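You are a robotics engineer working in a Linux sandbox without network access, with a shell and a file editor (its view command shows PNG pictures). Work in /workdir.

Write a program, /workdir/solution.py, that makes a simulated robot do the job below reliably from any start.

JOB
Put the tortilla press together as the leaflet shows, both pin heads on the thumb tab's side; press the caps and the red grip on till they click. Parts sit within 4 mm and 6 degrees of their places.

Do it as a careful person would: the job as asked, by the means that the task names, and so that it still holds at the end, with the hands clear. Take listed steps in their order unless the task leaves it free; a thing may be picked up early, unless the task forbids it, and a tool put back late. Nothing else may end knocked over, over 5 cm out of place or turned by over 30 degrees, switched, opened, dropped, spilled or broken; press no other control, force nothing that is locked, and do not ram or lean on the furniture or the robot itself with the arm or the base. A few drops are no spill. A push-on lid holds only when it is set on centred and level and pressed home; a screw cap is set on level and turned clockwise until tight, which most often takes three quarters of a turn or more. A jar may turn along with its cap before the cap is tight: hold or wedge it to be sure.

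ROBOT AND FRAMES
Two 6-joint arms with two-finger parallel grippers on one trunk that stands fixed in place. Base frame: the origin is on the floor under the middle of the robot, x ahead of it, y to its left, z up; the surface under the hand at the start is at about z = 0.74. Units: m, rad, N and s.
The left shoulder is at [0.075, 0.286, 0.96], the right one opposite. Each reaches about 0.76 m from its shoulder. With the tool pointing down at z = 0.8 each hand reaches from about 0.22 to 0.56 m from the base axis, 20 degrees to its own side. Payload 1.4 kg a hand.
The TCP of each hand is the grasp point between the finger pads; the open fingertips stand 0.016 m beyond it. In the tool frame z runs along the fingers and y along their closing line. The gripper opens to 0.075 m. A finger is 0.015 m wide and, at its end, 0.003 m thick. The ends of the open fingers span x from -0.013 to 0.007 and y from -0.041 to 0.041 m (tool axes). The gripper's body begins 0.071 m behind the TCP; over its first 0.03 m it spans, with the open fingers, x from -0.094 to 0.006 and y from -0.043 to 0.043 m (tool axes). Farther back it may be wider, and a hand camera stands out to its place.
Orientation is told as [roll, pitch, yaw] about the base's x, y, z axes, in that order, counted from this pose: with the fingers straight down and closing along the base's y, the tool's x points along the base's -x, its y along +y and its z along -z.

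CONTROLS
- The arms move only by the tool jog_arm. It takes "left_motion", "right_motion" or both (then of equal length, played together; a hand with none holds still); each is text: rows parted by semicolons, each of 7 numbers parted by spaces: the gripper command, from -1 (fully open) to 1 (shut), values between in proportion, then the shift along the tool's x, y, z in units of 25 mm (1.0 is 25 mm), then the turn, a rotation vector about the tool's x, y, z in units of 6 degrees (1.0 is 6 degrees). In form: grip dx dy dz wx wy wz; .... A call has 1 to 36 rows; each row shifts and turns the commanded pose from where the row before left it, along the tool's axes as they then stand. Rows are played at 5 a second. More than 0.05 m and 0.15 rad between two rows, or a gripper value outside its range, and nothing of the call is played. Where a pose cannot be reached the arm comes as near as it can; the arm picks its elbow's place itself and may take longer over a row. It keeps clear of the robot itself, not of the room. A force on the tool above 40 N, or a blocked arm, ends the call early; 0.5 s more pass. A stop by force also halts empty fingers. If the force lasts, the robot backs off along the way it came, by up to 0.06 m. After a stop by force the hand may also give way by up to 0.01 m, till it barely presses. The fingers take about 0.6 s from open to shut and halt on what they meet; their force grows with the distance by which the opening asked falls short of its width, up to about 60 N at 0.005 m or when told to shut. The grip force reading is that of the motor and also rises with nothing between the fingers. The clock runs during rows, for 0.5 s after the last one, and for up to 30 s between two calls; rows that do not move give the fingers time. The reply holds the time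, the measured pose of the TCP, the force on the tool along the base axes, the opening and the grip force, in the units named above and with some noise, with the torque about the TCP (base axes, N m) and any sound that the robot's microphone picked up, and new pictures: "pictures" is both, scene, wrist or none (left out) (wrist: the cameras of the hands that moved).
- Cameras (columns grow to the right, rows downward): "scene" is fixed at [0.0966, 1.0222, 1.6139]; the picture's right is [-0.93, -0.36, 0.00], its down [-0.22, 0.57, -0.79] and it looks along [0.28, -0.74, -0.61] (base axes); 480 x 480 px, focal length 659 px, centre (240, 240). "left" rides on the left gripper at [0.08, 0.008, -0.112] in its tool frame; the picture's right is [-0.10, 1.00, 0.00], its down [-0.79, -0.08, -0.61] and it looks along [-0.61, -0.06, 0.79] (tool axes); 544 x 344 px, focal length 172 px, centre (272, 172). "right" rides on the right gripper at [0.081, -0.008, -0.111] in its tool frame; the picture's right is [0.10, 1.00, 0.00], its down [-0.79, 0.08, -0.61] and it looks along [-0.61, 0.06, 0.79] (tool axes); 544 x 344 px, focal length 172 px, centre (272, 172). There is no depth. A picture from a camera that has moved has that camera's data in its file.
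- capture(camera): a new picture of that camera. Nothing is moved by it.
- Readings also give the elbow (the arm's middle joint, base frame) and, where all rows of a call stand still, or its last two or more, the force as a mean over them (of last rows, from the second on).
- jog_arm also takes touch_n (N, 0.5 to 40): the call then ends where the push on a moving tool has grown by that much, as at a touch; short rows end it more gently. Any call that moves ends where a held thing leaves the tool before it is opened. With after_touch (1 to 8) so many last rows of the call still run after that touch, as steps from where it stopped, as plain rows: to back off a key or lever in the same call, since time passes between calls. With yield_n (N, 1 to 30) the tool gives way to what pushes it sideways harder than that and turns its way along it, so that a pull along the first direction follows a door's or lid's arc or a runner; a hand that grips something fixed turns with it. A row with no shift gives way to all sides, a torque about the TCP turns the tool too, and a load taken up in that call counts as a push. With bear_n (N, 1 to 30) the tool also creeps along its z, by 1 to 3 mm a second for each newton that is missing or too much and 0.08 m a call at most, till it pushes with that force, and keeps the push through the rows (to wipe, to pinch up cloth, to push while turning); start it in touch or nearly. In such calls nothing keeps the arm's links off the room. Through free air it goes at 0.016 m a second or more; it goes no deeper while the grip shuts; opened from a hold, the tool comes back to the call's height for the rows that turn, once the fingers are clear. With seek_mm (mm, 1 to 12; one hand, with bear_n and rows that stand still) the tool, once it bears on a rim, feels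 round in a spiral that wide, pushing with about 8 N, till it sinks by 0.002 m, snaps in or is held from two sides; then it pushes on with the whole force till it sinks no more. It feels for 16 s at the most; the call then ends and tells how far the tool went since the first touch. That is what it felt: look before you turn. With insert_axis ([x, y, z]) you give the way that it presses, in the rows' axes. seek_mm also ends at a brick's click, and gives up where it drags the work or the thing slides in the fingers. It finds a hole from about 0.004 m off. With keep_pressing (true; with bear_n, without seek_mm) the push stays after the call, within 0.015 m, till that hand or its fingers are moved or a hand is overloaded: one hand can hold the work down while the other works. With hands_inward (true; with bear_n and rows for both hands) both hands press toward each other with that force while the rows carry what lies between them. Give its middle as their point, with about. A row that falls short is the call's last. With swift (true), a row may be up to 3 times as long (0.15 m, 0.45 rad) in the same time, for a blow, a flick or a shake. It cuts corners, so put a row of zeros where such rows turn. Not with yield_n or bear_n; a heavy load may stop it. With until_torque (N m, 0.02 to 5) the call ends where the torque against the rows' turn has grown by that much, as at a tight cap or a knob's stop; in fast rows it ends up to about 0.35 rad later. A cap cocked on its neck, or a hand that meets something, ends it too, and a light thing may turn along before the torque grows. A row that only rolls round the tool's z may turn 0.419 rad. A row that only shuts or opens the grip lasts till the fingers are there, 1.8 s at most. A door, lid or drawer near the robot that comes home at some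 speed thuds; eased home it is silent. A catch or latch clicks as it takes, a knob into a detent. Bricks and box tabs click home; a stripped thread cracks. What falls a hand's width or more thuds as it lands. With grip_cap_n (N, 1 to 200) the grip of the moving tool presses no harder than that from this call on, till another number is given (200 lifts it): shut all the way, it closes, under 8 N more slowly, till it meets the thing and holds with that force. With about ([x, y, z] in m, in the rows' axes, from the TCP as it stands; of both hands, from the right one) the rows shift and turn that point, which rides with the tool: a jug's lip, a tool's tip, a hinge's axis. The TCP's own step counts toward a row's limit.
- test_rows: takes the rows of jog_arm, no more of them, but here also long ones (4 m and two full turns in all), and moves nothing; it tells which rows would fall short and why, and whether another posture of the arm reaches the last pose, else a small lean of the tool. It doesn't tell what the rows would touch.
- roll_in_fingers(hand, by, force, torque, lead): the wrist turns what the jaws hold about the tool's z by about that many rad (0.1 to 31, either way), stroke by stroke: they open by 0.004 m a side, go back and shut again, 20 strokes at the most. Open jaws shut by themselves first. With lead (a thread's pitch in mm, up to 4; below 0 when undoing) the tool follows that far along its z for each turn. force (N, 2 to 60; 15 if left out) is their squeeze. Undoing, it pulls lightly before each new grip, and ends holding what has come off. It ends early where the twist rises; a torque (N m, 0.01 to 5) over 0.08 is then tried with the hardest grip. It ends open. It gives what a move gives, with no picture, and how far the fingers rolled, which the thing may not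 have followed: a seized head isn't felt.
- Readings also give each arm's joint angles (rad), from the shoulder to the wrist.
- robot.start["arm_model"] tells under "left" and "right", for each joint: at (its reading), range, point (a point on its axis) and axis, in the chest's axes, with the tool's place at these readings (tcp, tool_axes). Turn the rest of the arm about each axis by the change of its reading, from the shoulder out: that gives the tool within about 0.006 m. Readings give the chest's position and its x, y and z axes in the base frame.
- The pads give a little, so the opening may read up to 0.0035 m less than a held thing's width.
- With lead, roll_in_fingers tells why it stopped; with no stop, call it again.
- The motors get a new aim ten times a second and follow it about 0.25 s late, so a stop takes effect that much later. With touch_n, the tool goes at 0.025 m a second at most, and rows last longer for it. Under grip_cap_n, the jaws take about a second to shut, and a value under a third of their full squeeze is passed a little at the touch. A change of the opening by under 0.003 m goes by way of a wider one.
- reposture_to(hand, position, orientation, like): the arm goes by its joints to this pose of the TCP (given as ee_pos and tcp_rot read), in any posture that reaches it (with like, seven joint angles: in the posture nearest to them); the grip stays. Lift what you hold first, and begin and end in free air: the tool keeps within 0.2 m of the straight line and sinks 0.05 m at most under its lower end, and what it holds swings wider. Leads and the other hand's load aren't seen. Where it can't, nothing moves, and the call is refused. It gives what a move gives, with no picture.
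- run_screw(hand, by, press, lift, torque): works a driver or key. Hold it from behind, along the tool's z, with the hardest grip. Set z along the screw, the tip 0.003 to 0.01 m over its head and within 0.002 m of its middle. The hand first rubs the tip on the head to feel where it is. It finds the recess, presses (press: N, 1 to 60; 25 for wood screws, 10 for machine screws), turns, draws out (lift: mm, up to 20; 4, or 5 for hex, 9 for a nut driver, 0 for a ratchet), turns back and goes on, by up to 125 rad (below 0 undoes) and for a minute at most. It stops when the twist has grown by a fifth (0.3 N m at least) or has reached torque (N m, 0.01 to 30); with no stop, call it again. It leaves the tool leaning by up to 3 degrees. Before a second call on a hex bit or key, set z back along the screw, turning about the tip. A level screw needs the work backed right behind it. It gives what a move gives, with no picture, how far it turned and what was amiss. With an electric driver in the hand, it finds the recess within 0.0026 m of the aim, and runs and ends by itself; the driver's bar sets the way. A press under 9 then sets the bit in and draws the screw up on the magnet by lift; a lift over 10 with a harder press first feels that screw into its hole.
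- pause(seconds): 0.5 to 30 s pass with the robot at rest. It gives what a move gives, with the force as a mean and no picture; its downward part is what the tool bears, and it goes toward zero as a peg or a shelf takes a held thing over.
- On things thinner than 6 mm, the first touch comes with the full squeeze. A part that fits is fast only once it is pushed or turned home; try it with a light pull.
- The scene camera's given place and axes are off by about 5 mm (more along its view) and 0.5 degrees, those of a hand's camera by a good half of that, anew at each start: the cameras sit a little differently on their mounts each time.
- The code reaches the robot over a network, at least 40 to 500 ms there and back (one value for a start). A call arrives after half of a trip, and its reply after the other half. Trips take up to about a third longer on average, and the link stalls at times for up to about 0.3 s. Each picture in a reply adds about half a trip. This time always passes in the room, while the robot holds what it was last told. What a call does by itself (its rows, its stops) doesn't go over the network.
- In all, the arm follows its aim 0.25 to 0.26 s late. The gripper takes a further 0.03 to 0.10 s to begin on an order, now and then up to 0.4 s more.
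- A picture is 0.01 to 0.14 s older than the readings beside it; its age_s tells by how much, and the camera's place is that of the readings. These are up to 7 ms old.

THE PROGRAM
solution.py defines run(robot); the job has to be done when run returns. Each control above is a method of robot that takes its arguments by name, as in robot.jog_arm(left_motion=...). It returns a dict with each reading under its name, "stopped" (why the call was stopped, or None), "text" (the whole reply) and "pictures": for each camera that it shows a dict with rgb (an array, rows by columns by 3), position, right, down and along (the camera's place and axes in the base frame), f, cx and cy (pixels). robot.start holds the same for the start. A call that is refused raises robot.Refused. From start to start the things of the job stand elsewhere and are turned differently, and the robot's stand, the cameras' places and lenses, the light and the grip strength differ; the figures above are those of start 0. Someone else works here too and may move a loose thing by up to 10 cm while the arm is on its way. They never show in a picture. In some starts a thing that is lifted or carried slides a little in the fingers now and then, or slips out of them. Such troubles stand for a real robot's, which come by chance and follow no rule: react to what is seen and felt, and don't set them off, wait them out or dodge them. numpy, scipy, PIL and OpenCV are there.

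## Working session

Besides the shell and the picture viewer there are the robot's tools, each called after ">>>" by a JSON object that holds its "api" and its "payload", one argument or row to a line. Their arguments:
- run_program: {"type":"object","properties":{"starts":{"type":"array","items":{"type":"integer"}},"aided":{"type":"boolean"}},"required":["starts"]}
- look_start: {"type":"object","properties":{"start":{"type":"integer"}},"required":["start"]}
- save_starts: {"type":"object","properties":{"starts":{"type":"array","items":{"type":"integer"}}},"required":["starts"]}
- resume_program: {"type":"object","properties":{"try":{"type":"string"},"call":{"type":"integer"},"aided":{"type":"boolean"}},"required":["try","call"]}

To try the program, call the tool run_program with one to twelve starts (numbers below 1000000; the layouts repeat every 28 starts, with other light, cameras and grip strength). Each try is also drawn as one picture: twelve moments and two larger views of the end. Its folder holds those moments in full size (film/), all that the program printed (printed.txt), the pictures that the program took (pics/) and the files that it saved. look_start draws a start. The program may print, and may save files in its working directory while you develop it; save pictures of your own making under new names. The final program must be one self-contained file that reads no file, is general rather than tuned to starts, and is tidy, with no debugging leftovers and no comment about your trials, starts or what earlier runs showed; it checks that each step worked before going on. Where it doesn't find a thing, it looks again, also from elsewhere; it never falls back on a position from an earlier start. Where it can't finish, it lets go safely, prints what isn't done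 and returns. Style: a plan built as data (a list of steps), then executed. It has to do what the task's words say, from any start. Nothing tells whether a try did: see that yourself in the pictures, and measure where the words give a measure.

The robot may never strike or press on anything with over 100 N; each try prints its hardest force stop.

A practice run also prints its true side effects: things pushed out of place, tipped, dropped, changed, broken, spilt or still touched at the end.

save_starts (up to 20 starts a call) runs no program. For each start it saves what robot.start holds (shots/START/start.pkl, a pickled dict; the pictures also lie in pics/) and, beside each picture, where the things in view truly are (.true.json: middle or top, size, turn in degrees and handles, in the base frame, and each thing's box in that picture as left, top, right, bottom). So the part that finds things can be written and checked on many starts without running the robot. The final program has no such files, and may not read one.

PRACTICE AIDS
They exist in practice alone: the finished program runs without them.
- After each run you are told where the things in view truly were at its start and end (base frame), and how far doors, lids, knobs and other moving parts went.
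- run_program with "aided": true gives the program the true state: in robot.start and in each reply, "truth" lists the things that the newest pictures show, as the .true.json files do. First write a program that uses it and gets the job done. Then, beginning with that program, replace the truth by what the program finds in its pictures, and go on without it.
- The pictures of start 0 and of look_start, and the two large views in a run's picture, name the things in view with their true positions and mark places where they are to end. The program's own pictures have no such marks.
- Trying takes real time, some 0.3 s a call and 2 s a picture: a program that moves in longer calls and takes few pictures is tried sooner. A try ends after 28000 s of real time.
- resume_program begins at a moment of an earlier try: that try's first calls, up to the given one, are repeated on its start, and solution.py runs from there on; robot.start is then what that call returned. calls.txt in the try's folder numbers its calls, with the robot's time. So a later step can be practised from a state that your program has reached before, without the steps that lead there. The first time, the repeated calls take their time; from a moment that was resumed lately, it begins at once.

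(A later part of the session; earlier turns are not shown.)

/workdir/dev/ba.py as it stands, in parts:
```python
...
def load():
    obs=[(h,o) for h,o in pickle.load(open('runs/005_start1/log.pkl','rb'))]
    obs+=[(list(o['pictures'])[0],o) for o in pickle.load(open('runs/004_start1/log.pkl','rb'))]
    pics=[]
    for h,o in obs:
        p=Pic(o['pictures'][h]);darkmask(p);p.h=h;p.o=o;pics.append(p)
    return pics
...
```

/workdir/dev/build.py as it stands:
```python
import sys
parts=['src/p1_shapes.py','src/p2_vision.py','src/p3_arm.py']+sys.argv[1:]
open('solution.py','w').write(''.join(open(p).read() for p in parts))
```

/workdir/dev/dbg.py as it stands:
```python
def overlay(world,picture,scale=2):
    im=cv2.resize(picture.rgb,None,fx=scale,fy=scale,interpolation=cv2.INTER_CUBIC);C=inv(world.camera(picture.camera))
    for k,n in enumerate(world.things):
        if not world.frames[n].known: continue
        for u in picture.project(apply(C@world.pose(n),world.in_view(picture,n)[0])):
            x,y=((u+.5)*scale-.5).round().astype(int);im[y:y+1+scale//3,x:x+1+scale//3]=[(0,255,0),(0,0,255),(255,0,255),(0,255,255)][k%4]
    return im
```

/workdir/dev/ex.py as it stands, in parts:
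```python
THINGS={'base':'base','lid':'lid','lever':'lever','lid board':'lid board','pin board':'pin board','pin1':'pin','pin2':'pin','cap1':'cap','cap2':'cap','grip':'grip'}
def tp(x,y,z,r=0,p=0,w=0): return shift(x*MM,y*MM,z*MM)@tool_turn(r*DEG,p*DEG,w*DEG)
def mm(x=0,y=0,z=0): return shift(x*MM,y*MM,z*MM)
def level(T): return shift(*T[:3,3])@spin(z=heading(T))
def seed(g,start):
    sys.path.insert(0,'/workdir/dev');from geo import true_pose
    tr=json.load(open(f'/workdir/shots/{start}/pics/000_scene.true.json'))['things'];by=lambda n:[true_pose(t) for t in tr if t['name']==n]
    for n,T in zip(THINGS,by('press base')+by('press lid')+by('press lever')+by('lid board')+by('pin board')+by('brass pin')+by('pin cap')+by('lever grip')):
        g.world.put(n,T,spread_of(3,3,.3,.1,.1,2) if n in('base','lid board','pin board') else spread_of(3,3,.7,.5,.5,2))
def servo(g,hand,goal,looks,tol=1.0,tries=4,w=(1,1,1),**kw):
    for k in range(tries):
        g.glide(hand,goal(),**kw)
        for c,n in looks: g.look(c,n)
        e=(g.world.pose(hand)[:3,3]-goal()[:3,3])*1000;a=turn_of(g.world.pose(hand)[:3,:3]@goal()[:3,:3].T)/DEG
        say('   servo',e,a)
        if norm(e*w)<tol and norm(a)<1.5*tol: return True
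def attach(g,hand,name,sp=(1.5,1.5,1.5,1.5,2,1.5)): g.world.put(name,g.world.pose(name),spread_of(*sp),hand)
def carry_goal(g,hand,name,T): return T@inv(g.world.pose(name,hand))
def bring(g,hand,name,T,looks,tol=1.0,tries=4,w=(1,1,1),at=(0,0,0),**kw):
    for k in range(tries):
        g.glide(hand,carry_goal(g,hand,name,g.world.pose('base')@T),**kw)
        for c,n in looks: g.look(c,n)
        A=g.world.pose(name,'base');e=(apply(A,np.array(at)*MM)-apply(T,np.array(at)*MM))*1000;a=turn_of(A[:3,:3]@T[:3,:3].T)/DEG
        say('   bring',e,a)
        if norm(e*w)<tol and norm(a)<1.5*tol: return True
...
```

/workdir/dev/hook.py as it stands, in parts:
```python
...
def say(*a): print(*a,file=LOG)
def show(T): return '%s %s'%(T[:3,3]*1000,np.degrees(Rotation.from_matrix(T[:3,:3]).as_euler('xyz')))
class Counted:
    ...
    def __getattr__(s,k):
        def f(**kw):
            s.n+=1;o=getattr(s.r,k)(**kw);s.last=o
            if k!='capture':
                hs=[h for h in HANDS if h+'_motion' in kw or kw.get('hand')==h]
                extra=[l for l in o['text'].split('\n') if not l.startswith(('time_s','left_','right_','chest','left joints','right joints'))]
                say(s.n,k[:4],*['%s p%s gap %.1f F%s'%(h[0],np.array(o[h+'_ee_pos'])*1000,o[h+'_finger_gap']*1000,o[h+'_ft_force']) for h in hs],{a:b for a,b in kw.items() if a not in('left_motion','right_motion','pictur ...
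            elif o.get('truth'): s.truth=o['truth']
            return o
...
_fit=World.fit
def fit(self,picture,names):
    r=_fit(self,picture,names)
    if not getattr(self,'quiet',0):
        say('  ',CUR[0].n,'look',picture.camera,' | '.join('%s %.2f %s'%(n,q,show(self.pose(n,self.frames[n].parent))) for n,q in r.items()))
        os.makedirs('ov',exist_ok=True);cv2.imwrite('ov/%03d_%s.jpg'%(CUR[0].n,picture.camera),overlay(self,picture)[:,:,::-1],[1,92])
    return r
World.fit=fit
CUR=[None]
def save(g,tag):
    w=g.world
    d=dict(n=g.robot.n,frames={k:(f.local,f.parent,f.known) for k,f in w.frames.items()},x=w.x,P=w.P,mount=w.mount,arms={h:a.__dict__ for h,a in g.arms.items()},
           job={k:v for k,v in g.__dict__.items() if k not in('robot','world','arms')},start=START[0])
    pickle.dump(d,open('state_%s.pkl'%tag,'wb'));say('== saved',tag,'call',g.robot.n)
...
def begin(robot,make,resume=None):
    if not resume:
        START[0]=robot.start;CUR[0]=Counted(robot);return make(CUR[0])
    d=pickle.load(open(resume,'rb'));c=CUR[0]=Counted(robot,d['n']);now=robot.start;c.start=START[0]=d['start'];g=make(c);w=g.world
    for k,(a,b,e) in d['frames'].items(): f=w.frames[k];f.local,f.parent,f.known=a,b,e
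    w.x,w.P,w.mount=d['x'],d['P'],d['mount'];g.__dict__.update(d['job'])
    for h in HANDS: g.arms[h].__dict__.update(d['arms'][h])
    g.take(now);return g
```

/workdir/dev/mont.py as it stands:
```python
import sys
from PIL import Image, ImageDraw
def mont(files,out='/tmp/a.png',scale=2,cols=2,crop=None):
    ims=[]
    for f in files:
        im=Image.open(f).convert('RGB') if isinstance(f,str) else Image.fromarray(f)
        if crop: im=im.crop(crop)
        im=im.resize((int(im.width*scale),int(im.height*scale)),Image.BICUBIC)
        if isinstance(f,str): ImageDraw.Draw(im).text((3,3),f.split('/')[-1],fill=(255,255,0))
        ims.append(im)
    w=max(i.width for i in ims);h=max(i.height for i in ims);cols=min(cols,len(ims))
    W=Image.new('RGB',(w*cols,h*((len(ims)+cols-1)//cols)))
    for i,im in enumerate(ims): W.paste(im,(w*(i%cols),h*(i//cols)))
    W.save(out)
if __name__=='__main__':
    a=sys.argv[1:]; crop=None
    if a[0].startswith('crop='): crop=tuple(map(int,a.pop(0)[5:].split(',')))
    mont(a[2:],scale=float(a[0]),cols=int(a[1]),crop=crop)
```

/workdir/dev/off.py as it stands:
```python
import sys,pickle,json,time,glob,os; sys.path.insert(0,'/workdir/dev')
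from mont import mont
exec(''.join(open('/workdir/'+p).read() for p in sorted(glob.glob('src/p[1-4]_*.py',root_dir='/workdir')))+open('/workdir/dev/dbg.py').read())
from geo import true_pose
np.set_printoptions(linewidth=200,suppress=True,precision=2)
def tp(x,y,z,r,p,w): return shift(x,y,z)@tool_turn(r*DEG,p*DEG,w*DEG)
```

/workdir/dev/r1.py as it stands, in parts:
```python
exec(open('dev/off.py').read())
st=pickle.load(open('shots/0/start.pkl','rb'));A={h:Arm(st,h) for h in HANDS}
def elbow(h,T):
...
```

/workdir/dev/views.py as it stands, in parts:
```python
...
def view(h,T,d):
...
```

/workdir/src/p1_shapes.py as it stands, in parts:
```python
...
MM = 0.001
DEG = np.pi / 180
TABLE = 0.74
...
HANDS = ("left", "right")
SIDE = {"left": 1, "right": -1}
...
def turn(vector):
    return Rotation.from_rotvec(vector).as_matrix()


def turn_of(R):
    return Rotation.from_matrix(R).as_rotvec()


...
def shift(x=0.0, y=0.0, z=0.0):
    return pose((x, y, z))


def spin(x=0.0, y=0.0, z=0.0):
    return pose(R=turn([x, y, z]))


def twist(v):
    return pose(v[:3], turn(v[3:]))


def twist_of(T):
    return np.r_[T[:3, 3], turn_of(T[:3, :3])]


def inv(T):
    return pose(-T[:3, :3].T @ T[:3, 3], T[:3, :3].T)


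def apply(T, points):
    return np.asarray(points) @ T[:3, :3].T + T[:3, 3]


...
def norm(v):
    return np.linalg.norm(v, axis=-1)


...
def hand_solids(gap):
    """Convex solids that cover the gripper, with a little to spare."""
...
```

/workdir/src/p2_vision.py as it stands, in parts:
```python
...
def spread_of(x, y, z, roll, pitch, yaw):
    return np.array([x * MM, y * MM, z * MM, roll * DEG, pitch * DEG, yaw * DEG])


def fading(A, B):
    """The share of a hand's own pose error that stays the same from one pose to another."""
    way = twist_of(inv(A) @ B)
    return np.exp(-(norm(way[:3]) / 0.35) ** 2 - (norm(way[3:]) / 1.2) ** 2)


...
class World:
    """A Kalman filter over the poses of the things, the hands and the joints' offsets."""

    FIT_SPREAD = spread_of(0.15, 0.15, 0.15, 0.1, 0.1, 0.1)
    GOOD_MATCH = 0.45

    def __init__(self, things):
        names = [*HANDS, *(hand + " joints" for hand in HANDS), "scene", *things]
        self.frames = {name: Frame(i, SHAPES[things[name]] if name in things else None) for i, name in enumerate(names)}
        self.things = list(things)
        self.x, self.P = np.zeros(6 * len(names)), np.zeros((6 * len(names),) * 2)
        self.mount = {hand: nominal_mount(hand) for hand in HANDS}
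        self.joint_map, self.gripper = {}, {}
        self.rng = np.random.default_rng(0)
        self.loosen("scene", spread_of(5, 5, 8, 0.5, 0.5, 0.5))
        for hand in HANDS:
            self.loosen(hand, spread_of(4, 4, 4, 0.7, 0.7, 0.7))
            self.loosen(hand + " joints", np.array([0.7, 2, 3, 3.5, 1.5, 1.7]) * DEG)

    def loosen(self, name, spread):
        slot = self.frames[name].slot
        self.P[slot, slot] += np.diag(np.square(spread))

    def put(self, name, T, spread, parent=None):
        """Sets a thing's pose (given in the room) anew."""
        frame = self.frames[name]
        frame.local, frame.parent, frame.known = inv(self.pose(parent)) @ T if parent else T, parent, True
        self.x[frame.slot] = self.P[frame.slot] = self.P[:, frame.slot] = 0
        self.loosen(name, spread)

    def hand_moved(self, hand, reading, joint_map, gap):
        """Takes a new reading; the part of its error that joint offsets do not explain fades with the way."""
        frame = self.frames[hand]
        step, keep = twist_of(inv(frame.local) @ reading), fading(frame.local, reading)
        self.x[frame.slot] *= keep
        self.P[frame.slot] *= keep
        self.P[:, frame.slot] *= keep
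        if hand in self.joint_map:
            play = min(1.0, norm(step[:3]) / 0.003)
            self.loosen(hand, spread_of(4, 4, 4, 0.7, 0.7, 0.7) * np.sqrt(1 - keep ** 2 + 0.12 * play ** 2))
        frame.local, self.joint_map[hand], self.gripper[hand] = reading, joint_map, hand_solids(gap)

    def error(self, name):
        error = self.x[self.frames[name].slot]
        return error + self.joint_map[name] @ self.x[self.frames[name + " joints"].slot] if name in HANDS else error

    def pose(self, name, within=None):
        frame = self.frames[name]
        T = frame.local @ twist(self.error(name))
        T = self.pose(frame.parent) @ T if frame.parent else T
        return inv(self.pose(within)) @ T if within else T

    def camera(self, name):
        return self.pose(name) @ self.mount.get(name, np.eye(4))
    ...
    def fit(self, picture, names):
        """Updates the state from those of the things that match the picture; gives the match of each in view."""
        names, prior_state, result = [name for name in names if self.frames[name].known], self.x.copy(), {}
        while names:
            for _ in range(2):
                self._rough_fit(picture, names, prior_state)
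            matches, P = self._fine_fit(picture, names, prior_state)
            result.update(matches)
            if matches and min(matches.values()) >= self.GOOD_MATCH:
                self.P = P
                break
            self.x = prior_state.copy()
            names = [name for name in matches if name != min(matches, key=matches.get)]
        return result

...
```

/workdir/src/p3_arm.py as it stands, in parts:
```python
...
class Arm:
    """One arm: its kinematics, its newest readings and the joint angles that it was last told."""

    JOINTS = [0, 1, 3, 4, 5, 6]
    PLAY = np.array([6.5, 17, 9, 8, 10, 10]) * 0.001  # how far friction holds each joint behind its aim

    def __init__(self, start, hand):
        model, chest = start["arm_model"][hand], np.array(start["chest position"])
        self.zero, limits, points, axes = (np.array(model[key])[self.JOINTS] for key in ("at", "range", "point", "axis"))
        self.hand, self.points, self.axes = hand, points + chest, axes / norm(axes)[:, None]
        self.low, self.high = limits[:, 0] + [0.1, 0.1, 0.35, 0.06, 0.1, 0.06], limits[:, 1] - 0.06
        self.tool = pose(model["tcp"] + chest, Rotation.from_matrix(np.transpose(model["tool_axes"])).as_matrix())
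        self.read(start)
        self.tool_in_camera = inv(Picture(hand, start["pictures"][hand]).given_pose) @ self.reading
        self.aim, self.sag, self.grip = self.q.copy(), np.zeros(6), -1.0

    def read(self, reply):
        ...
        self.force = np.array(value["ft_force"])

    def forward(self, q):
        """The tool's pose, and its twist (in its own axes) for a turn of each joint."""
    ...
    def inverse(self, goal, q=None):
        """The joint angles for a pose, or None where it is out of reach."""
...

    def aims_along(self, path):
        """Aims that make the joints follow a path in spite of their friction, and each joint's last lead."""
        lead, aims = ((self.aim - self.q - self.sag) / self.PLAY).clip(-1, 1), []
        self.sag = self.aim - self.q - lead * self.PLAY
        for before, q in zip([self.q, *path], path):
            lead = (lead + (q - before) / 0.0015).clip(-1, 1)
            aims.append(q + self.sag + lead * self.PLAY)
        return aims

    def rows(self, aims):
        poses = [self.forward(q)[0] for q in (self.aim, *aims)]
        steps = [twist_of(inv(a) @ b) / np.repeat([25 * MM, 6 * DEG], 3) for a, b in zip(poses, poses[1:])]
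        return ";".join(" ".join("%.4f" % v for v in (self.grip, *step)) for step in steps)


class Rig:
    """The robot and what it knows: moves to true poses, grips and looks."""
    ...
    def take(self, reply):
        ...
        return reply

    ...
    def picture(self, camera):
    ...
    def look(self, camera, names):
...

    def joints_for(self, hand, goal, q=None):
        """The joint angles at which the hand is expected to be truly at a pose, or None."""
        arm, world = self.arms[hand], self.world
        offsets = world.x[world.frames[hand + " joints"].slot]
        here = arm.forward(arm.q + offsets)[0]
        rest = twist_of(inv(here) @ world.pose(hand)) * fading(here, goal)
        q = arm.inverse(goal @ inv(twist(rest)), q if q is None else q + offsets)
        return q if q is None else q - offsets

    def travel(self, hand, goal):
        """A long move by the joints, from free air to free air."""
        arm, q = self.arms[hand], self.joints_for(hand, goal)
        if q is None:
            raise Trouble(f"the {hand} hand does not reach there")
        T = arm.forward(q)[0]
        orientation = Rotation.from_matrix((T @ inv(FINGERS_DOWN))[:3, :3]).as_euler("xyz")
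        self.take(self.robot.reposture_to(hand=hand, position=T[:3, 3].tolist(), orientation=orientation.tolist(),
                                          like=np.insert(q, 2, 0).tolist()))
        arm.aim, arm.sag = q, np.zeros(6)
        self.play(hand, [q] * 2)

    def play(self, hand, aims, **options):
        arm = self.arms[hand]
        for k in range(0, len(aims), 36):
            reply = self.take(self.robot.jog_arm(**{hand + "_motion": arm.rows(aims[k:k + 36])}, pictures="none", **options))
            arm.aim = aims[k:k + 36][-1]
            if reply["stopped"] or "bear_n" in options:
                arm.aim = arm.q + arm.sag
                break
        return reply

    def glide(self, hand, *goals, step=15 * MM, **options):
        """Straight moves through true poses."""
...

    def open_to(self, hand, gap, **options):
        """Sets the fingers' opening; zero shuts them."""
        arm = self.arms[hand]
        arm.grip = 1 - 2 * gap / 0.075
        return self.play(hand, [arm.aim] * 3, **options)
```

View /tmp/a.png

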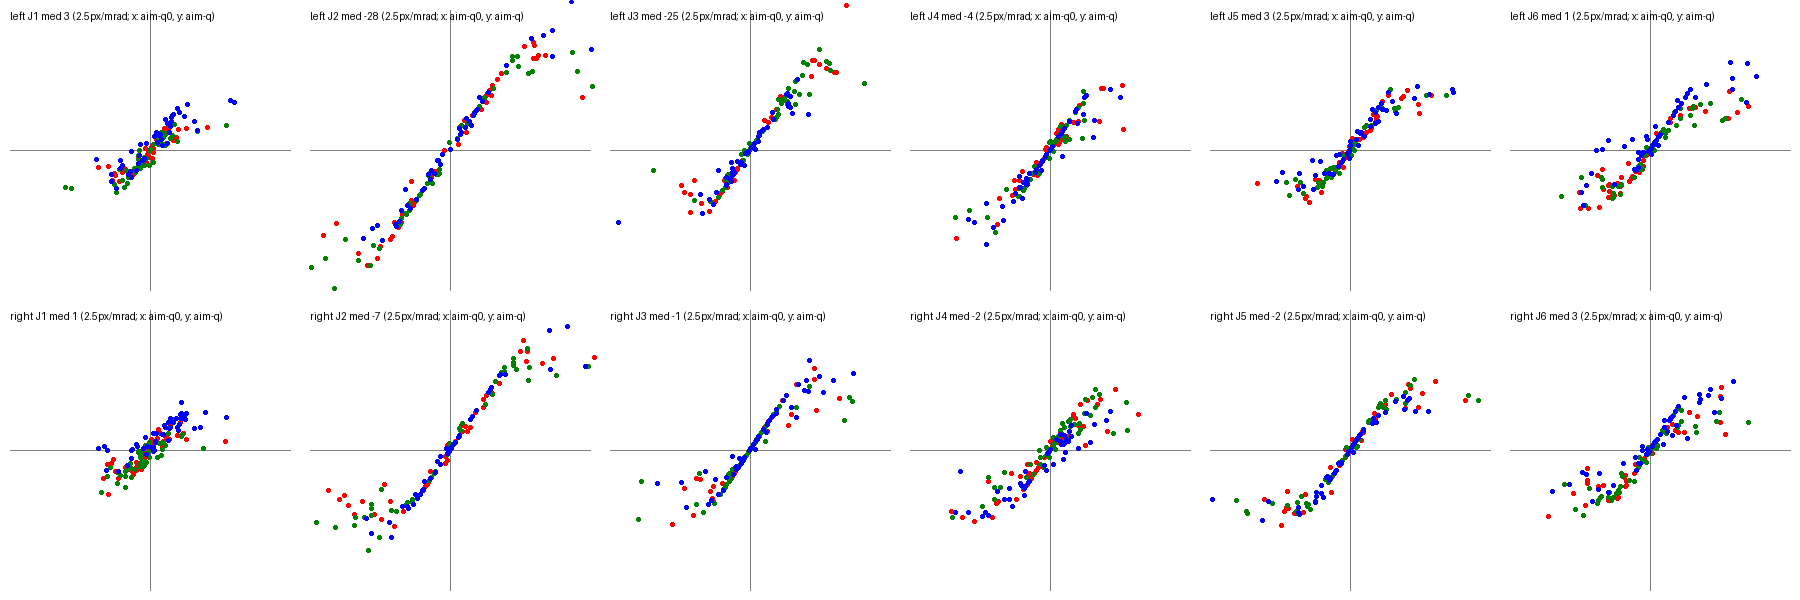

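```bash
cd /workdir; cat > dev/an5b.py <<'E'
exec(open('dev/off.py').read())
L=pickle.load(open(sorted(glob.glob('runs/*/log.pkl'))[-1],'rb'))
from PIL import Image,ImageDraw
im=Image.new('RGB',(1800,1000),'white');D=ImageDraw.Draw(im)
for a,h in enumerate(HANDS):
 for b in range(2):
  for j in range(6):
    ox,oy=150+300*j,125+250*(2*a+b);D.line([ox-140,oy,ox+140,oy],fill='gray')
    l=[r for r in L if r['h']==h];m=np.median([r['aim'][j]-r['q'][j] for r in l]);mq=np.median([r['q'][j] for r in l]);D.text((ox-140,oy-120),'%s J%d lag vs %s'%(h,j+1,['time','q'][b]),fill='black')
    for i,r in enumerate(l):
        d=r['q'][j]-r['q0'][j];x=(i-75)*1.8 if b==0 else (r['q'][j]-mq)*3000;y=(r['aim'][j]-r['q'][j]-m)*3000
        if abs(d)>0.0025 and abs(x)<145: D.ellipse([ox+x-2,oy-y-2,ox+x+2,oy-y+2],fill='red' if d>0 else 'blue')
im.save('/tmp/a.png')
E
python3 dev/an5b.py
```

```text
(no output)
```

View /tmp/a.png

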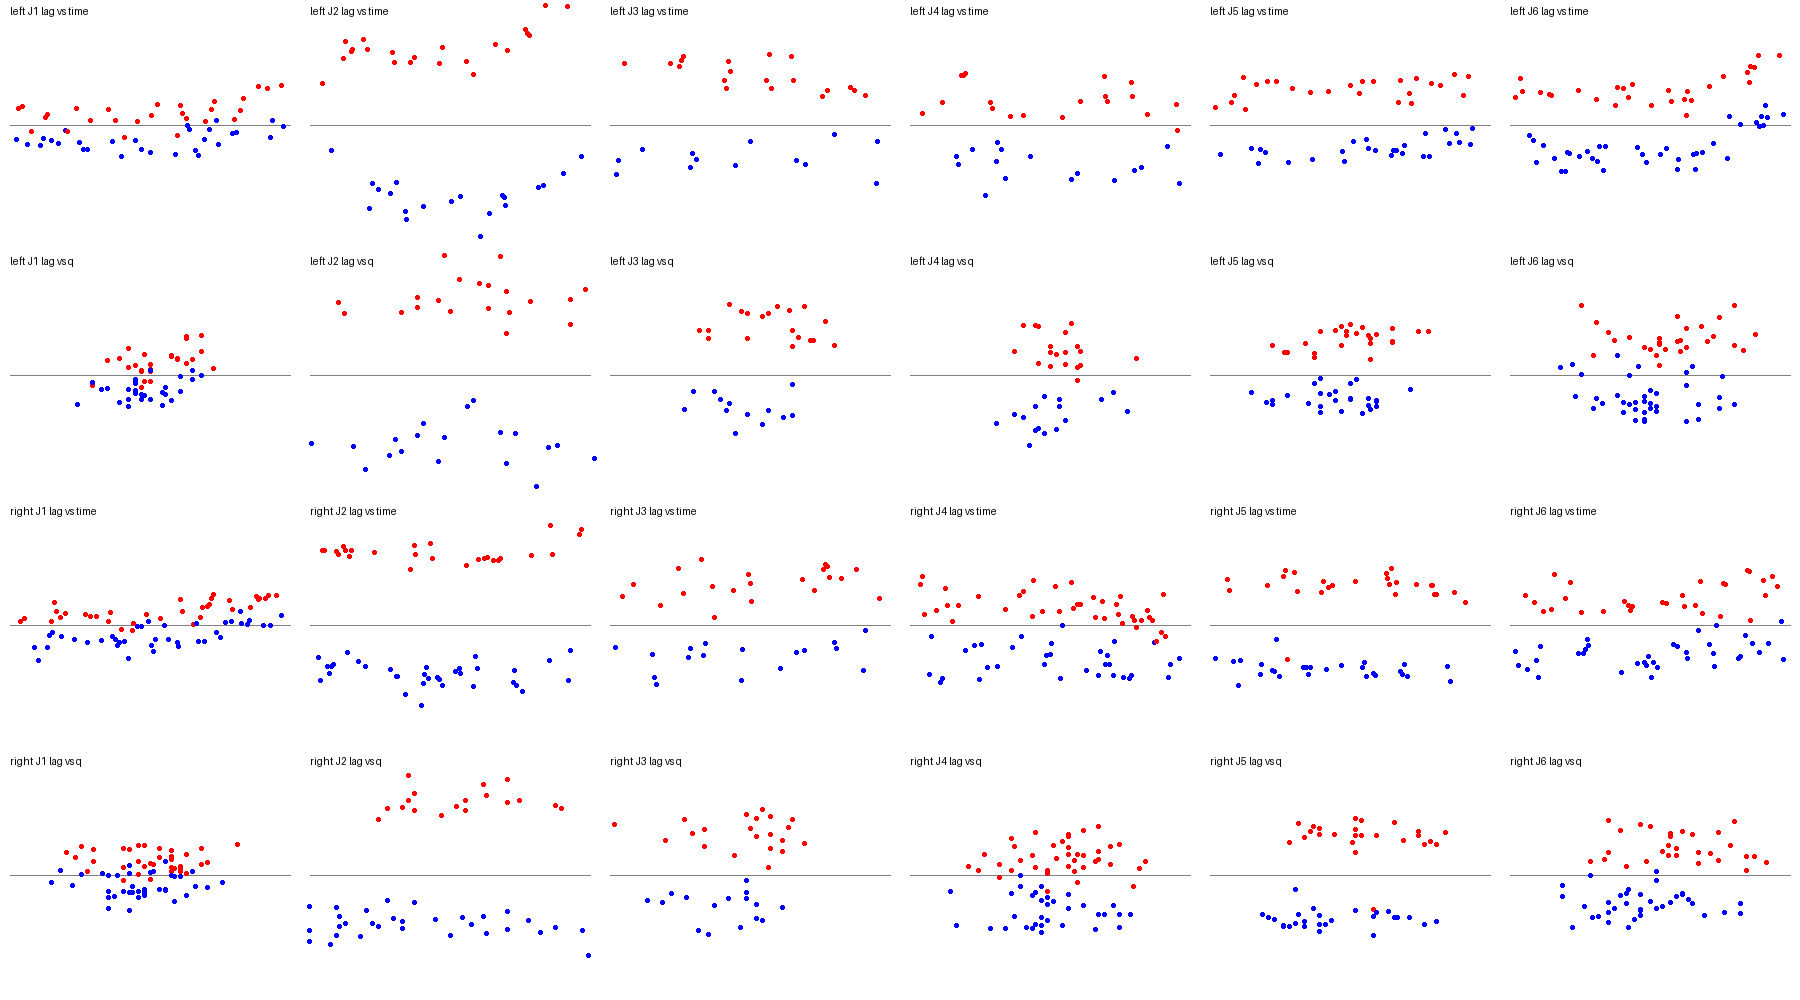

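```bash
cd /workdir; cat > dev/an5c.py <<'E'
exec(open('dev/off.py').read())
L=pickle.load(open(sorted(glob.glob('runs/*/log.pkl'))[-1],'rb'));st=pickle.load(open('shots/0/start.pkl','rb'))
U=np.repeat([25*MM,6*DEG],3)
def conv(v,mode):
    if mode=='after': return pose(R=turn(v[3:]))@shift(*v[:3])
    if mode=='mid': return pose(R=turn(v[3:]/2))@shift(*v[:3])@pose(R=turn(v[3:]/2))
    return twist(v)
for h in HANDS:
  A=Arm(st,h);l=[r for r in L if r['h']==h]
  for dec,mode in ((4,''),(3,''),(2,''),(4,'after'),(4,'mid')):
    C=A.forward(l[0]['aim0'])[0];lag=[];d=[]
    for r in l:
        n=r['n'];Q=[A.forward(r['aim0']+(r['aim']-r['aim0'])*k/n)[0] for k in range(n+1)]
        for a,b in zip(Q,Q[1:]): C=C@conv(np.round(twist_of(inv(a)@b)/U,dec)*U,mode)
        lag.append(A.inverse(C,r['aim'])-r['q']);d.append(r['q']-r['q0'])
    lag=np.array(lag)*1000;d=np.array(d)*1000
    print(h,dec,mode,'std',np.array([np.mean([lag[s*d[:,j]>2.5,j].std() for s in (1,-1)]) for j in range(6)]),'band',np.array([sum(s*lag[s*d[:,j]>2.5,j].mean() for s in (1,-1))/2 for j in range(6)]))
E
python3 dev/an5c.py
```

```text
left 4  std [3.91 6.27 4.58 5.2  3.24 5.37] band [ 4.57 24.44 13.8  10.93  9.88  9.79]
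left 3  std [3.98 6.4  4.66 5.35 3.29 4.74] band [ 4.59 24.47 13.64 10.84  9.88  9.8 ]
left 2  std [ 4.75  6.41  7.02 12.24  8.52  6.2 ] band [ 4.63 25.02 15.18 12.54  9.55 10.15]
left 4 after std [ 4.57 26.79 28.25  5.31  3.11  5.48] band [ 4.74 28.62 18.83 11.33  9.96  9.84]
left 4 mid std [ 4.06 14.21 14.57  5.3   3.16  5.3 ] band [ 4.65 26.54 16.36 11.13  9.92  9.81]
right 4  std [3.6  3.64 4.86 5.06 4.18 4.58] band [ 4.1  20.27 12.2   8.79 13.58  9.42]
right 3  std [3.57 3.54 4.72 5.08 4.18 4.32] band [ 4.09 20.22 12.06  8.72 13.57  9.34]
right 2  std [18.37  9.15 13.09 10.08  6.67 21.59] band [ 4.83 21.56 13.87  8.78 14.78 10.83]
right 4 after std [ 3.8  35.62 24.    9.56  4.17  4.72] band [ 4.65 19.84 13.77  8.93 13.6   9.26]
right 4 mid std [ 3.65 18.33 13.6   5.96  4.17  4.56] band [ 4.37 20.07 13.03  8.85 13.59  9.34]
```

```bash
cd /workdir; cat > dev/e6.py <<'E'

import itertools
BAND=np.array([4.5,21,13,10,11,10])*1e-3
def trim(g,h,goal,mode,st,point=(0,0,0)):
    a=g.arms[h];errs=[];boost=np.zeros(6);W=np.array([1,1,1,.05,.05,.05])
    for it in range(12):
        e=twist_of(inv(a.reading)@goal)*W;errs.append(norm(e)*1000)
        if norm(e)<0.0008: break
        J=a.forward(a.q)[1]*W[:,None]
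        if mode in 'AD':
            d=np.linalg.solve(J,e);d=d*(np.abs(d)*norm(J.T)>0.0003)
        else:
            best=None
            for k in (1,2,3,4,5,6):
                for c in itertools.combinations(range(6),k):
                    d=np.zeros(6);d[list(c)]=np.linalg.lstsq(J[:,c],e,rcond=None)[0]
                    s=np.where(d==0,0,np.where(np.sign(d)==st['dir'],1,1.5))*np.array([1,2.5,2,3,2,2])*1e-3+0.15*np.abs(d)
                    cost=norm(J@d-e)**2+0.3*((s*norm(J.T))**2).sum()
                    if best is None or cost<best[0]: best=cost,d
            d=best[1]
        s=np.sign(d);rev=(s!=0)&(s!=st['dir'])
        f={'A':1.3,'B':1.3,'C':1.6,'D':1.6}[mode]
        step=d*0.9+s*np.where(rev,f*BAND,boost);q0=a.q.copy();st['dir']=np.where(s!=0,s,st['dir'])
        g.play(h,[a.aim+step*t for t in (.5,.85,1,1)])
        boost=np.where((s!=0)&(np.abs(a.q-q0)<0.0015),0.15*BAND,0)
    return errs
def run(robot):
    g=begin(robot,lambda r:Rig(r,THINGS),'/workdir/runs/013_start0/state_lidup.pkl');w=g.world;P=w.pose;rng=np.random.default_rng(0);log=[]
    g.glide('left',mm(z=30)@P('left'),tp(360,30,900,0,-15,0))
    g.travel('right',tp(420,-250,860,0,-30,90))
    for h in HANDS:
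      a=g.arms[h];T0=a.reading;st={'dir':np.sign(a.aim-a.q)}
      for mode in 'ABCD':
        R=[trim(g,h,shift(*rng.uniform(-.004,.004,3))@T0,mode,st) for i in range(10)]
        print(h,mode,[len(e)-1 for e in R],np.array([np.median([e[min(k,len(e)-1)] for e in R]) for k in range(8)]))
E
python3 dev/build.py dev/hook.py dev/ex.py dev/e6.py
```

```text
(no output)
```

>>> {"api": "resume_program", "payload": {
  "try": "013_start0",
  "call": 48
}}

```text
start 0: the program ran to its end; ended at 863 s after 585 calls; force stops 0; side effects: press lid is still touched; picture: runs/016_start0/film.png
truly, at the start (base frame, m): press base middle [0.528, -0.013, 0.775], turned -88.0 degrees; press lid middle [0.519, 0.335, 0.769], turned -81.0 degrees; press lever middle [0.529, 0.212, 0.767], turned -81.0 degrees; brass pin middle [0.442, -0.211, 0.757], turned -179.0 degrees; brass pin middle [0.497, -0.21, 0.757], turned -179.0 degrees; lever grip middle [0.604, -0.204, 0.759], turned -179.0 degrees; pin cap middle [0.55, -0.161, 0.757], turned -179.0 degrees; pin cap middle [0.552, -0.221, 0.757], turned -179.0 degrees; lid board middle [0.516, 0.297, 0.748], turned -81.0 degrees; pin board middle [0.517, -0.205, 0.746], turned -89.0 degrees
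truly, at the end (base frame, m): press base middle [0.356, 0.001, 0.775], turned -89.0 degrees; press lid middle [0.366, 0.034, 0.883], turned -90.0 degrees; press lever middle [0.529, 0.213, 0.767], turned -81.0 degrees; brass pin middle [0.442, -0.211, 0.757], turned -179.0 degrees; brass pin middle [0.497, -0.21, 0.757], turned -179.0 degrees; lever grip middle [0.604, -0.204, 0.759], turned -179.0 degrees; pin cap middle [0.55, -0.161, 0.757], turned -179.0 degrees; pin cap middle [0.552, -0.221, 0.757], turned -179.0 degrees; pin board middle [0.517, -0.205, 0.746], turned -89.0 degrees; lid board middle [0.516, 0.297, 0.748], turned -81.0 degrees; tortilla press leaflet middle [0.782, -0.041, 0.873], turned -91.0 degrees; blue napkin middle [0.771, -0.497, 0.756], its own corners [[0.82, -0.481, 0.741], [0.792, -0.409, 0.757], [0.704, -0.571, 0.743], [0.81, -0.578, 0.742]], 29% lying open
left A [3, 11, 7, 11, 6, 8, 10, 9, 6, 7] [5.7 4.5 1.9 1.5 1.6 1.7 1.2 0.9]
left B [11, 4, 10, 3, 2, 11, 11, 10, 5, 9] [5.6 2.7 1.5 1.1 1.  1.  1.  0.9]
left C [4, 8, 11, 7, 2, 8, 6, 11, 11, 11] [4.7 3.4 1.9 1.7 2.2 1.3 1.2 0.9]
left D [11, 3, 2, 8, 4, 6, 7, 8, 5, 11] [7.3 2.8 1.4 1.4 1.3 1.  0.9 0.7]
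right A [5, 8, 3, 3, 10, 5, 3, 3, 1, 6] [5.4 4.  1.6 0.8 0.8 0.7 0.7 0.7]
right B [11, 11, 4, 11, 3, 5, 11, 2, 6, 1] [5.9 3.2 1.6 2.1 1.4 0.9 0.7 0.7]
right C [6, 11, 11, 3, 11, 5, 11, 11, 11, 9] [5.8 1.9 1.4 1.3 1.8 1.3 1.2 1.6]
right D [3, 11, 8, 2, 5, 5, 6, 3, 6, 11] [6.1 2.4 1.4 1.4 1.1 0.8 0.7 0.7]
```

```bash
cd /workdir
python3 - <<'E'
s=open('src/p2_vision.py').read()
a=s.index('    def hand_moved(');b=s.index('    def pose(self, name, within=None)')
s=s[:a]+'''    def hand_moved(self, hand, reading, joint_map, gap):
        self.frames[hand].local, self.joint_map[hand], self.gripper[hand] = reading, joint_map, hand_solids(gap)
        self.last_seen.setdefault(hand, reading)

    def _catch_up(self):
        """The part of a hand's error that joint offsets do not explain fades with the way that it has gone."""
        for hand in HANDS:
            frame, before = self.frames[hand], self.last_seen[hand]
            keep, play = fading(before, frame.local), min(1.0, norm(before[:3, 3] - frame.local[:3, 3]) / 0.001)
            self.x[frame.slot] *= keep
            self.P[frame.slot] *= keep
            self.P[:, frame.slot] *= keep
            self.loosen(hand, self.HAND_SPREAD * np.sqrt(1 - keep ** 2 + 0.15 * play ** 2))
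            self.last_seen[hand] = frame.local

    def error(self, name):
        frame = self.frames[name]
        if name not in HANDS:
            return self.x[frame.slot]
        offsets = self.x[self.frames[name + " joints"].slot]
        return self.x[frame.slot] * fading(self.last_seen[name], frame.local) + self.joint_map[name] @ offsets

'''+s[b:]
s=s.replace("self.joint_map, self.gripper = {}, {}","self.joint_map, self.gripper, self.last_seen = {}, {}, {}")
s=s.replace("self.loosen(hand, spread_of(4, 4, 4, 0.7, 0.7, 0.7))","self.loosen(hand, self.HAND_SPREAD)")
s=s.replace("    GOOD_MATCH = 0.45\n","    HAND_SPREAD = spread_of(4, 4, 4, 0.9, 0.9, 0.9)\n    GOOD_MATCH = 0.45\n")
s=s.replace('''gives the match of each in view."""
''','''gives the match of each in view."""
        self._catch_up()
''')
open('src/p2_vision.py','w').write(s)

s=open('src/p3_arm.py').read()
s=s.replace("np.array([6.5, 17, 9, 8, 10, 10])","np.array([4.5, 20, 12, 9.5, 11, 9.5])")
s=s.replace("self.aim, self.sag, self.grip =","self.aim, self.lead, self.grip =")
a=s.index('    def aims_along(');b=s.index('    def rows(')
s=s[:a]+'''    def aims_along(self, path, share=1.0):
        """Aims that make the joints follow a path: where one turns back, its aim crosses the friction's play."""
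        aims, first = [], self.lead
        for before, q in zip([self.q, *path], path):
            self.lead = (self.lead + (q - before) / 0.0008).clip(-1, 1)
            aims.append(self.aim + q - self.q + share * (self.lead - first) * self.PLAY)
        return aims

'''+s[b:]
s=s.replace('''        T = arm.forward(q)[0]
        orientation''','''        T, arm.lead = arm.forward(q)[0], ((q - arm.q) / 0.05).clip(-1, 1)
        orientation''')
s=s.replace("        arm.aim, arm.sag = q, np.zeros(6)\n","        arm.aim = q\n")
s=s.replace("                arm.aim = arm.q + arm.sag\n","                arm.aim, arm.lead = arm.q, np.zeros(6)\n")
s=s.replace('''    def open_to(''','''    def miss(self, hand, goal, point=(0, 0, 0)):
        """How far a point of the tool is from where it should be; a degree counts as 0.7 mm."""
        T = self.world.pose(hand)
        return norm(np.r_[apply(T, point) - apply(goal, point), 0.04 * turn_of(T[:3, :3] @ goal[:3, :3].T)])

    def trim(self, hand, goal, tolerance, point=(0, 0, 0), tries=12):
        """Nudges the joints until the hand rests at a pose in free air."""
        arm = self.arms[hand]
        for _ in range(tries):
            if self.miss(hand, goal, point) < tolerance:
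                return True
            before, q = arm.q, self.joints_for(hand, goal, arm.q)
            if q is None:
                break
            aim = arm.aims_along([before + 0.9 * (q - before)], 0.7)[0]
            self.play(hand, [arm.aim + (aim - arm.aim) * t for t in (0.5, 0.85, 1, 1)])
            arm.lead = arm.lead * np.where(np.abs(arm.q - before) < 0.0015, 0.8, 1)
        return False

    def open_to(''')
s=s.replace('''        q = arm.inverse(goal @ inv(twist(rest)), q if q is None else q + offsets)
''','''        q = arm.inverse(goal @ inv(twist(rest)), q if q is None else q + offsets)
''')
open('src/p3_arm.py','w').write(s)

s=open('dev/hook.py').read()
s=s.replace("mount=w.mount,","mount=w.mount,seen=w.last_seen,").replace("g.take(now);return g","w.last_seen=d['seen'];g.take(now);return g")
s=s.replace('''    r=_fit(self,picture,names)
''','''    T0=self.pose(picture.camera);r=_fit(self,picture,names);c=twist_of(inv(T0)@self.pose(picture.camera))
''').replace("'look',picture.camera,","'look',picture.camera,'d%.1f/%.1f'%(norm(c[:3])*1000,norm(c[3:])/DEG),")
s=s.replace("            if k!='capture':","            if k!='capture' and not (QUIET[0] and not o['stopped'] and 'reach' not in o['text']):").replace("CUR=[None]","CUR=[None];QUIET=[0]\n_trim=Rig.trim\ndef trim(self,hand,goal,tolerance,point=(0,0,0),tries=12):\n    QUIET[0]=1;n=CUR[0].n;m=self.miss(hand,goal,point);r=_trim(self,hand,goal,tolerance,point,tries);QUIET[0]=0;say('   trim %d calls %.1f -> %.1f'%(CUR[0].n-n,m*1000,self.miss(hand,goal,point)*1000));return r\nRig.trim=trim")
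open('dev/hook.py','w').write(s)

s=open('dev/ex.py').read()
a=s.index('def servo(');b=s.index('def attach(')
s=s[:a]+'''def servo(g,hand,goal,looks,tol=1.0,tries=3,point=(0,0,0),**kw):
    if g.miss(hand,goal())>0.006: g.glide(hand,goal(),**kw)
    for k in range(tries):
        g.trim(hand,goal(),0.8*tol*MM,point)
        for c,n in looks: g.look(c,n)
        e=(apply(g.world.pose(hand),point)-apply(goal(),point))*1000;a=turn_of(g.world.pose(hand)[:3,:3]@goal()[:3,:3].T)/DEG
        say('   servo',e,a)
        if g.miss(hand,goal(),point)<1.2*tol*MM: return True
'''+s[b:]
a=s.index('def bring(')
s=s[:a]+'''def bring(g,hand,name,T,looks,tol=1.0,at=(0,0,0),**kw):
    return servo(g,hand,lambda:carry_goal(g,hand,name,g.world.pose('base')@T),looks,tol,point=apply(g.world.pose(name,hand),np.array(at)*MM),**kw)
def sp(x=0,y=0,z=0): return spin(x*DEG,y*DEG,z*DEG)
def rel(g,n,at=(0,0,0)): A=g.world.pose(n,'base');say('   REL',n,show(A@mm(*at)))
'''
open('dev/ex.py','w').write(s)
E
cat > dev/e3.py <<'E'

def run(robot):
    g=begin(robot,lambda r:Rig(r,THINGS));w=g.world;seed(g,0);P=w.pose
    for h in HANDS: g.travel(h,tp(490,220*SIDE[h],960,0,-15,0))
    g.look('left',['base','lid','lever','lid board']);g.look('right',['base','pin board','pin1','pin2','cap1','cap2','grip'])
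    # stiffness: press the shut right fingers on the table
    log=[];a=g.arms['right'];g.open_to('right',0)
    for o in ((0,-30,90),(0,-30,0),(25,0,0)):
        g.travel('right',tp(300,-330,840,*o));g.glide('right',tp(300,-330,757,*o))
        for F in ((0,0,-5),(0,0,-10),(0,3,-12),(3,0,-14),(0,-4,-15),(-4,0,-15),(0,0,-8)):
            T,J=a.forward(a.q);aim=a.q+J[:3].T@T[:3,:3].T@np.array(F)/np.array([80,80,80,30,15,15])
            r=g.play('right',[a.aim+(aim-a.aim)*t for t in np.linspace(0,1,6)[1:]]+[aim]*3)
            T,J=a.forward(a.q);log.append((a.aim-a.q,-J.T@np.r_[T[:3,:3].T@a.force,T[:3,:3].T@r['right_torque']],r['stopped']))
        q=g.joints_for('right',tp(300,-330,840,*o));g.play('right',[a.aim+(q-a.aim)*t for t in np.linspace(0,1,10)[1:]])
    pickle.dump(log,open('log.pkl','wb'));g.open_to('right',0.075)
    g.travel('right',tp(330,-270,930,0,-15,30))
    G=tp(-97,0,64,0,-15,0)
    g.travel('left',mm(z=70)@P('base')@G);g.look('left',['base'])
    servo(g,'left',lambda:mm(z=35)@P('base')@G,[('left',['base'])],2)
    g.glide('left',P('base')@G)
    g.open_to('left',0);attach(g,'left','base');g.look('left',['base'])
    goal=carry_goal(g,'left','base',shift(0.33,0,TABLE))
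    g.glide('left',goal,step=0.01);g.glide('left',goal,step=0.01)
    w.loosen('base',spread_of(3,3,3,2,3,3));w.loosen('left',w.HAND_SPREAD*1.5);g.look('left',['base']);say('base',show(P('base')))
    g.open_to('left',0.075);w.put('base',level(mm(z=(TABLE-P('base')[2,3])*1000)@P('base')),spread_of(7,7,.3,.1,.1,3));w.loosen('left',w.HAND_SPREAD)
    g.glide('left',mm(z=70)@P('left'));g.look('left',['base','lid board']);g.look('right',['base','pin board'])
    save(g,'base')
    G=tp(8,0,27,0,-15,0)
    g.travel('left',mm(z=100)@P('lid')@G);g.open_to('left',0.036);g.look('left',['lid','lever'])
    servo(g,'left',lambda:mm(z=25)@P('lid')@G,[('left',['lid'])],2)
    servo(g,'left',lambda:P('lid')@G,[('left',['lid'])],2,step=0.008)
    g.open_to('left',0);attach(g,'left','lid');g.look('left',['lid'])
    g.glide('left',mm(z=90)@P('left'),step=0.01);w.loosen('lid',spread_of(1,1,1,1,3,1));g.look('left',['lid','lever']);say('lid',show(P('lid')))
    save(g,'lidup')
    g.travel('right',P('base')@tp(140,-140,80,0,-20,0))
    S=mm(0.3,0,20.1);L=[('left',['lid','base']),('right',['lid','base'])];K=(97,0,0)
    g.glide('left',mm(z=30)@P('left'),carry_goal(g,'left','lid',P('base')@mm(z=85)@S))
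    for c,n in L: g.look(c,n)
    bring(g,'left','lid',mm(z=65)@S,L,2,at=K)
    bring(g,'left','lid',mm(0,5,33)@S@sp(x=10),L,1.2,at=K,step=0.006)
    for T in (mm(0,5,27)@S@sp(x=10),mm(0,5,22)@S@sp(x=10),mm(0,-2,21)@S@sp(x=10),mm(0,-1,13)@S):
        g.glide('left',carry_goal(g,'left','lid',P('base')@T),step=0.003)
        for c,n in L: g.look(c,n)
        rel(g,'lid',K)
    bring(g,'left','lid',mm(0,0,9)@S,L,1,at=K,step=0.003,tries=2)
    for z in (2,-4,-8):
        g.glide('left',carry_goal(g,'left','lid',P('base')@mm(z=z)@S),step=0.003)
        for c,n in L: g.look(c,n)
        rel(g,'lid',K)
    g.open_to('left',0.036);w.put('lid',P('lid'),spread_of(2,1,2,1,1,1),'base')
    g.glide('left',mm(z=70)@P('left'))
    for c,n in L: g.look(c,n)
    save(g,'lidin')
E
python3 dev/build.py dev/hook.py dev/ex.py dev/e3.py
```

```text
(no output)
```

>>> {"api": "run_program", "payload": {
  "starts": [0]
}}

```text
start 0: the program ran to its end; ended at 210 s after 166 calls; force stops 0; side effects: none; picture: runs/017_start0/film.png
truly, at the start (base frame, m): press base middle [0.528, -0.013, 0.775], turned -88.0 degrees; press lid middle [0.519, 0.335, 0.769], turned -81.0 degrees; press lever middle [0.529, 0.212, 0.767], turned -81.0 degrees; brass pin middle [0.442, -0.211, 0.757], turned -179.0 degrees; brass pin middle [0.497, -0.21, 0.757], turned -179.0 degrees; lever grip middle [0.604, -0.204, 0.759], turned -179.0 degrees; pin cap middle [0.55, -0.161, 0.757], turned -179.0 degrees; pin cap middle [0.552, -0.221, 0.757], turned -179.0 degrees; lid board middle [0.516, 0.297, 0.748], turned -81.0 degrees; pin board middle [0.517, -0.205, 0.746], turned -89.0 degrees
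truly, at the end (base frame, m): press base middle [0.342, 0.002, 0.775], turned -90.0 degrees; press lid middle [0.355, -0.002, 0.773], turned -90.0 degrees; press lever middle [0.529, 0.213, 0.767], turned -81.0 degrees; brass pin middle [0.442, -0.211, 0.757], turned -179.0 degrees; brass pin middle [0.497, -0.21, 0.757], turned -179.0 degrees; lever grip middle [0.604, -0.204, 0.759], turned -179.0 degrees; pin cap middle [0.55, -0.161, 0.757], turned -179.0 degrees; pin cap middle [0.552, -0.221, 0.757], turned -179.0 degrees; pin board middle [0.517, -0.205, 0.746], turned -89.0 degrees; tortilla press leaflet middle [0.782, -0.041, 0.873], turned -91.0 degrees; lid board middle [0.516, 0.297, 0.748], turned -81.0 degrees
```

```bash
cd /workdir; D=$(ls -d runs/* | tail -1); echo $D; sed -n '/saved base/,$p' $D/dev.txt | sed 's/\(look [a-z]* d[0-9./]*\) \([a-z]* [0-9.]*\).*/\1 \2/' | cut -c1-170; tail -3 $D/dev.txt; python3 - <<E
import pickle,numpy as np
L=pickle.load(open('$D/log.pkl','rb'));l=np.array([x[0] for x in L]);t=np.array([x[1] for x in L]);print([x[2] for x in L if x[2]])
for j in range(6): b=np.polyfit(l[:,j],t[:,j],1);print(j,b.round(2),np.corrcoef(l[:,j],t[:,j])[0,1].round(2),np.ptp(l[:,j]).round(3))
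E
```

```text
runs/017_start0
== saved base call 65
66 repo l p[517.4 342.8 890.1] gap 75.0 F[-6.2, 0.5, -1.6] 
67 jog_ l p[515.1 337.9 889.6] gap 75.0 F[-7.1, -0.5, -2.1] 
68 jog_ l p[514.9 337.8 889.9] gap 35.9 F[-6.9, -0.5, -1.6] 
   69 look left d2.8/0.7 lid 0.81
70 jog_ l p[513.7 333.2 811.2] gap 35.9 F[0.0, -0.5, 2.0] 
   trim 4 calls 3.3 -> 1.5
   75 look left d3.0/0.3 lid 0.70
   servo [-1.1 -3.5 -2.6] [-0.   0.  -0.3]
   trim 1 calls 4.5 -> 1.5
   77 look left d0.7/0.1 lid 0.71
   servo [ 1.4 -1.4 -0.3] [-0.  -0.4 -0.1]
78 jog_ l p[512.8 338.9 784.2] gap 35.9 F[0.5, -0.3, 2.2] 
   trim 2 calls 2.3 -> 1.5
   81 look left d0.9/0.4 lid 0.64
   servo [ 0.1  0.6 -1.6] [-0.2  0.2  0.3]
82 jog_ l p[514.8 339.2 786.8] gap 15.7 F[5.0, 0.2, 1.4] 
   83 look left d0.0/0.0 lid 0.66
84 jog_ l p[504.9 336.9 847.6] gap 15.7 F[0.7, 0.5, -8.3] 
   85 look left d1.8/0.5 lid 0.66
lid [492.2 335.9 815.8] [0.7 4.1 8.8]
== saved lidup call 85
86 repo r p[ 462.8 -140.6  817.8] gap 74.8 F[-5.0, -1.1, -0.8] 
87 jog_ r p[ 471.3 -138.2  821.6] gap 74.8 F[-3.7, -1.4, 0.1] 
88 jog_ l p[348.2   1.2 881.1] gap 15.7 F[-4.2, 6.4, -6.8] 
   89 look left d2.3/0.3 lid 0.66
   90 look right d2.8/0.4 lid 0.75
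91 jog_ l p[346.   -5.2 856.1] gap 15.7 F[-3.4, 5.8, -6.1] 
   trim 7 calls 2.5 -> 1.2
   99 look left d1.5/0.1 lid 0.62
   100 look right d0.5/0.1 lid 0.67
   servo [-1.4  0.8 -1.7] [ 1.   0.5 -0.4]
   trim 2 calls 2.5 -> 1.1
   103 look left d0.9/0.1 lid 0.65
   104 look right d0.2/0.1 lid 0.71
   servo [-0.  -1.3  0.8] [ 0.2  0.1 -0.1]
105 jog_ l p[349.1 -11.6 828.8] gap 15.7 F[-3.1, 5.4, -5.1] 
   trim 8 calls 9.3 -> 0.8
   114 look left d1.1/0.2 lid 0.59
   115 look right d1.3/0.5 lid 0.67
   servo [ 1.2  0.9 -1. ] [ 0.1 -0.2  0.3]
   trim 2 calls 1.8 -> 0.7
   118 look left d0.8/0.2 lid 0.59
   119 look right d0.5/0.2 lid 0.72
   servo [ 0.2  0.6 -0.9] [ 0.3  0.2 -0.1]
120 jog_ l p[345.6  -5.6 816.7] gap 15.7 F[1.2, -1.4, -4.2] 
   121 look left d0.4/0.3 lid 0.60
   122 look right d0.3/0.2 lid 0.72
   REL lid [96.9  5.9 47.1] [10.  -0.  -0.2]
123 jog_ l p[345.5  -6.7 816.1] gap 15.7 F[-3.2, 4.9, -4.3] 
   124 look left d0.6/0.3 lid 0.60
   125 look right d0.2/0.1 lid 0.72
   REL lid [96.7  5.7 47.2] [ 9.7 -0.2  0.4]
126 jog_ l p[346.1 -11.6 810.9] gap 15.7 F[-4.0, 7.6, -3.8] 
   127 look left d1.1/0.3 lid 0.59
   128 look right d0.2/0.1 lid 0.71
   REL lid [97.6  1.7 41.6] [10.2 -0.1  0.7]
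129 jog_ l p[344.6  -4.8 798.8] gap 15.7 F[4.0, -5.0, -6.4] 
   130 look left d0.0/0.0 lid 0.62
   131 look right d1.0/0.2 lid 0.69
   REL lid [94.   2.1 25.2] [ 2.   0.4 -0.6]
   trim 12 calls 5.7 -> 1.6
   144 look left d1.6/0.8 lid 0.64
   145 look right d0.9/0.2 lid 0.64
   servo [ 1.1 -0.8  1.1] [-0.7 -0.  -0. ]
   trim 6 calls 1.8 -> 0.6
   152 look left d2.0/0.3 lid 0.64
   153 look right d0.8/0.3 lid 0.58
   servo [-0.  -1.4 -0.5] [ 0.1 -0.4 -0.3]
154 jog_ l p[345.7  -6.6 795.6] gap 15.7 F[-0.8, 0.2, -2.6] 
   155 look left d1.1/0.4 lid 0.65
   156 look right d0.3/0.1 lid 0.66
   REL lid [95.8 -0.5 24.8] [ 0.4  0.1 -0.1]
157 jog_ l p[346.7  -5.9 790.9] gap 15.7 F[0.7, 0.3, 0.0] 
   158 look left d0.7/0.4 lid 0.65
   159 look right d0.2/0.1 lid 0.63
   REL lid [96.1 -0.5 20. ] [ 0.3  0.2 -0.1]
160 jog_ l p[346.9  -5.8 790.4] gap 15.7 F[-0.1, -1.8, 6.4] 
   161 look left d0.6/0.3 lid 0.64
   162 look right d0.3/0.1 lid 0.63
   REL lid [96.2 -0.2 19.6] [0.4 0.1 0.1]
163 jog_ l p[349.5 -10.5 790.4] gap 35.9 F[-0.5, -0.9, 4.9] 
164 jog_ l p[357.3 -19.  860.6] gap 35.8 F[-0.3, 0.0, -2.1] 
   165 look left d2.3/0.4 lid 0.78
   166 look right d1.1/0.4 lid 0.63
== saved lidin call 166
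   165 look left d2.3/0.4 lid 0.78 [-1.1 -2.8 19.9] [-0.1  0.2  1. ] | base 0.81 [339.2   1.6 740. ] [ 0.   0.  -0.1]
   166 look right d1.1/0.4 lid 0.63 [-1.4 -2.7 20.6] [-0.3  0.   0.9] | base 0.84 [339.2   1.6 740. ] [ 0.   0.  -0.1]
== saved lidin call 166
[]
0 [30.91 -0.09] 0.37 0.014
1 [0.08 1.17] 0.0 0.192
2 [-10.98   1.03] -0.67 0.237
3 [ 0.53 -0.31] 0.2 0.343
4 [11.2   0.05] 0.93 0.08
5 [ 7.74 -0.04] 0.81 0.039
```

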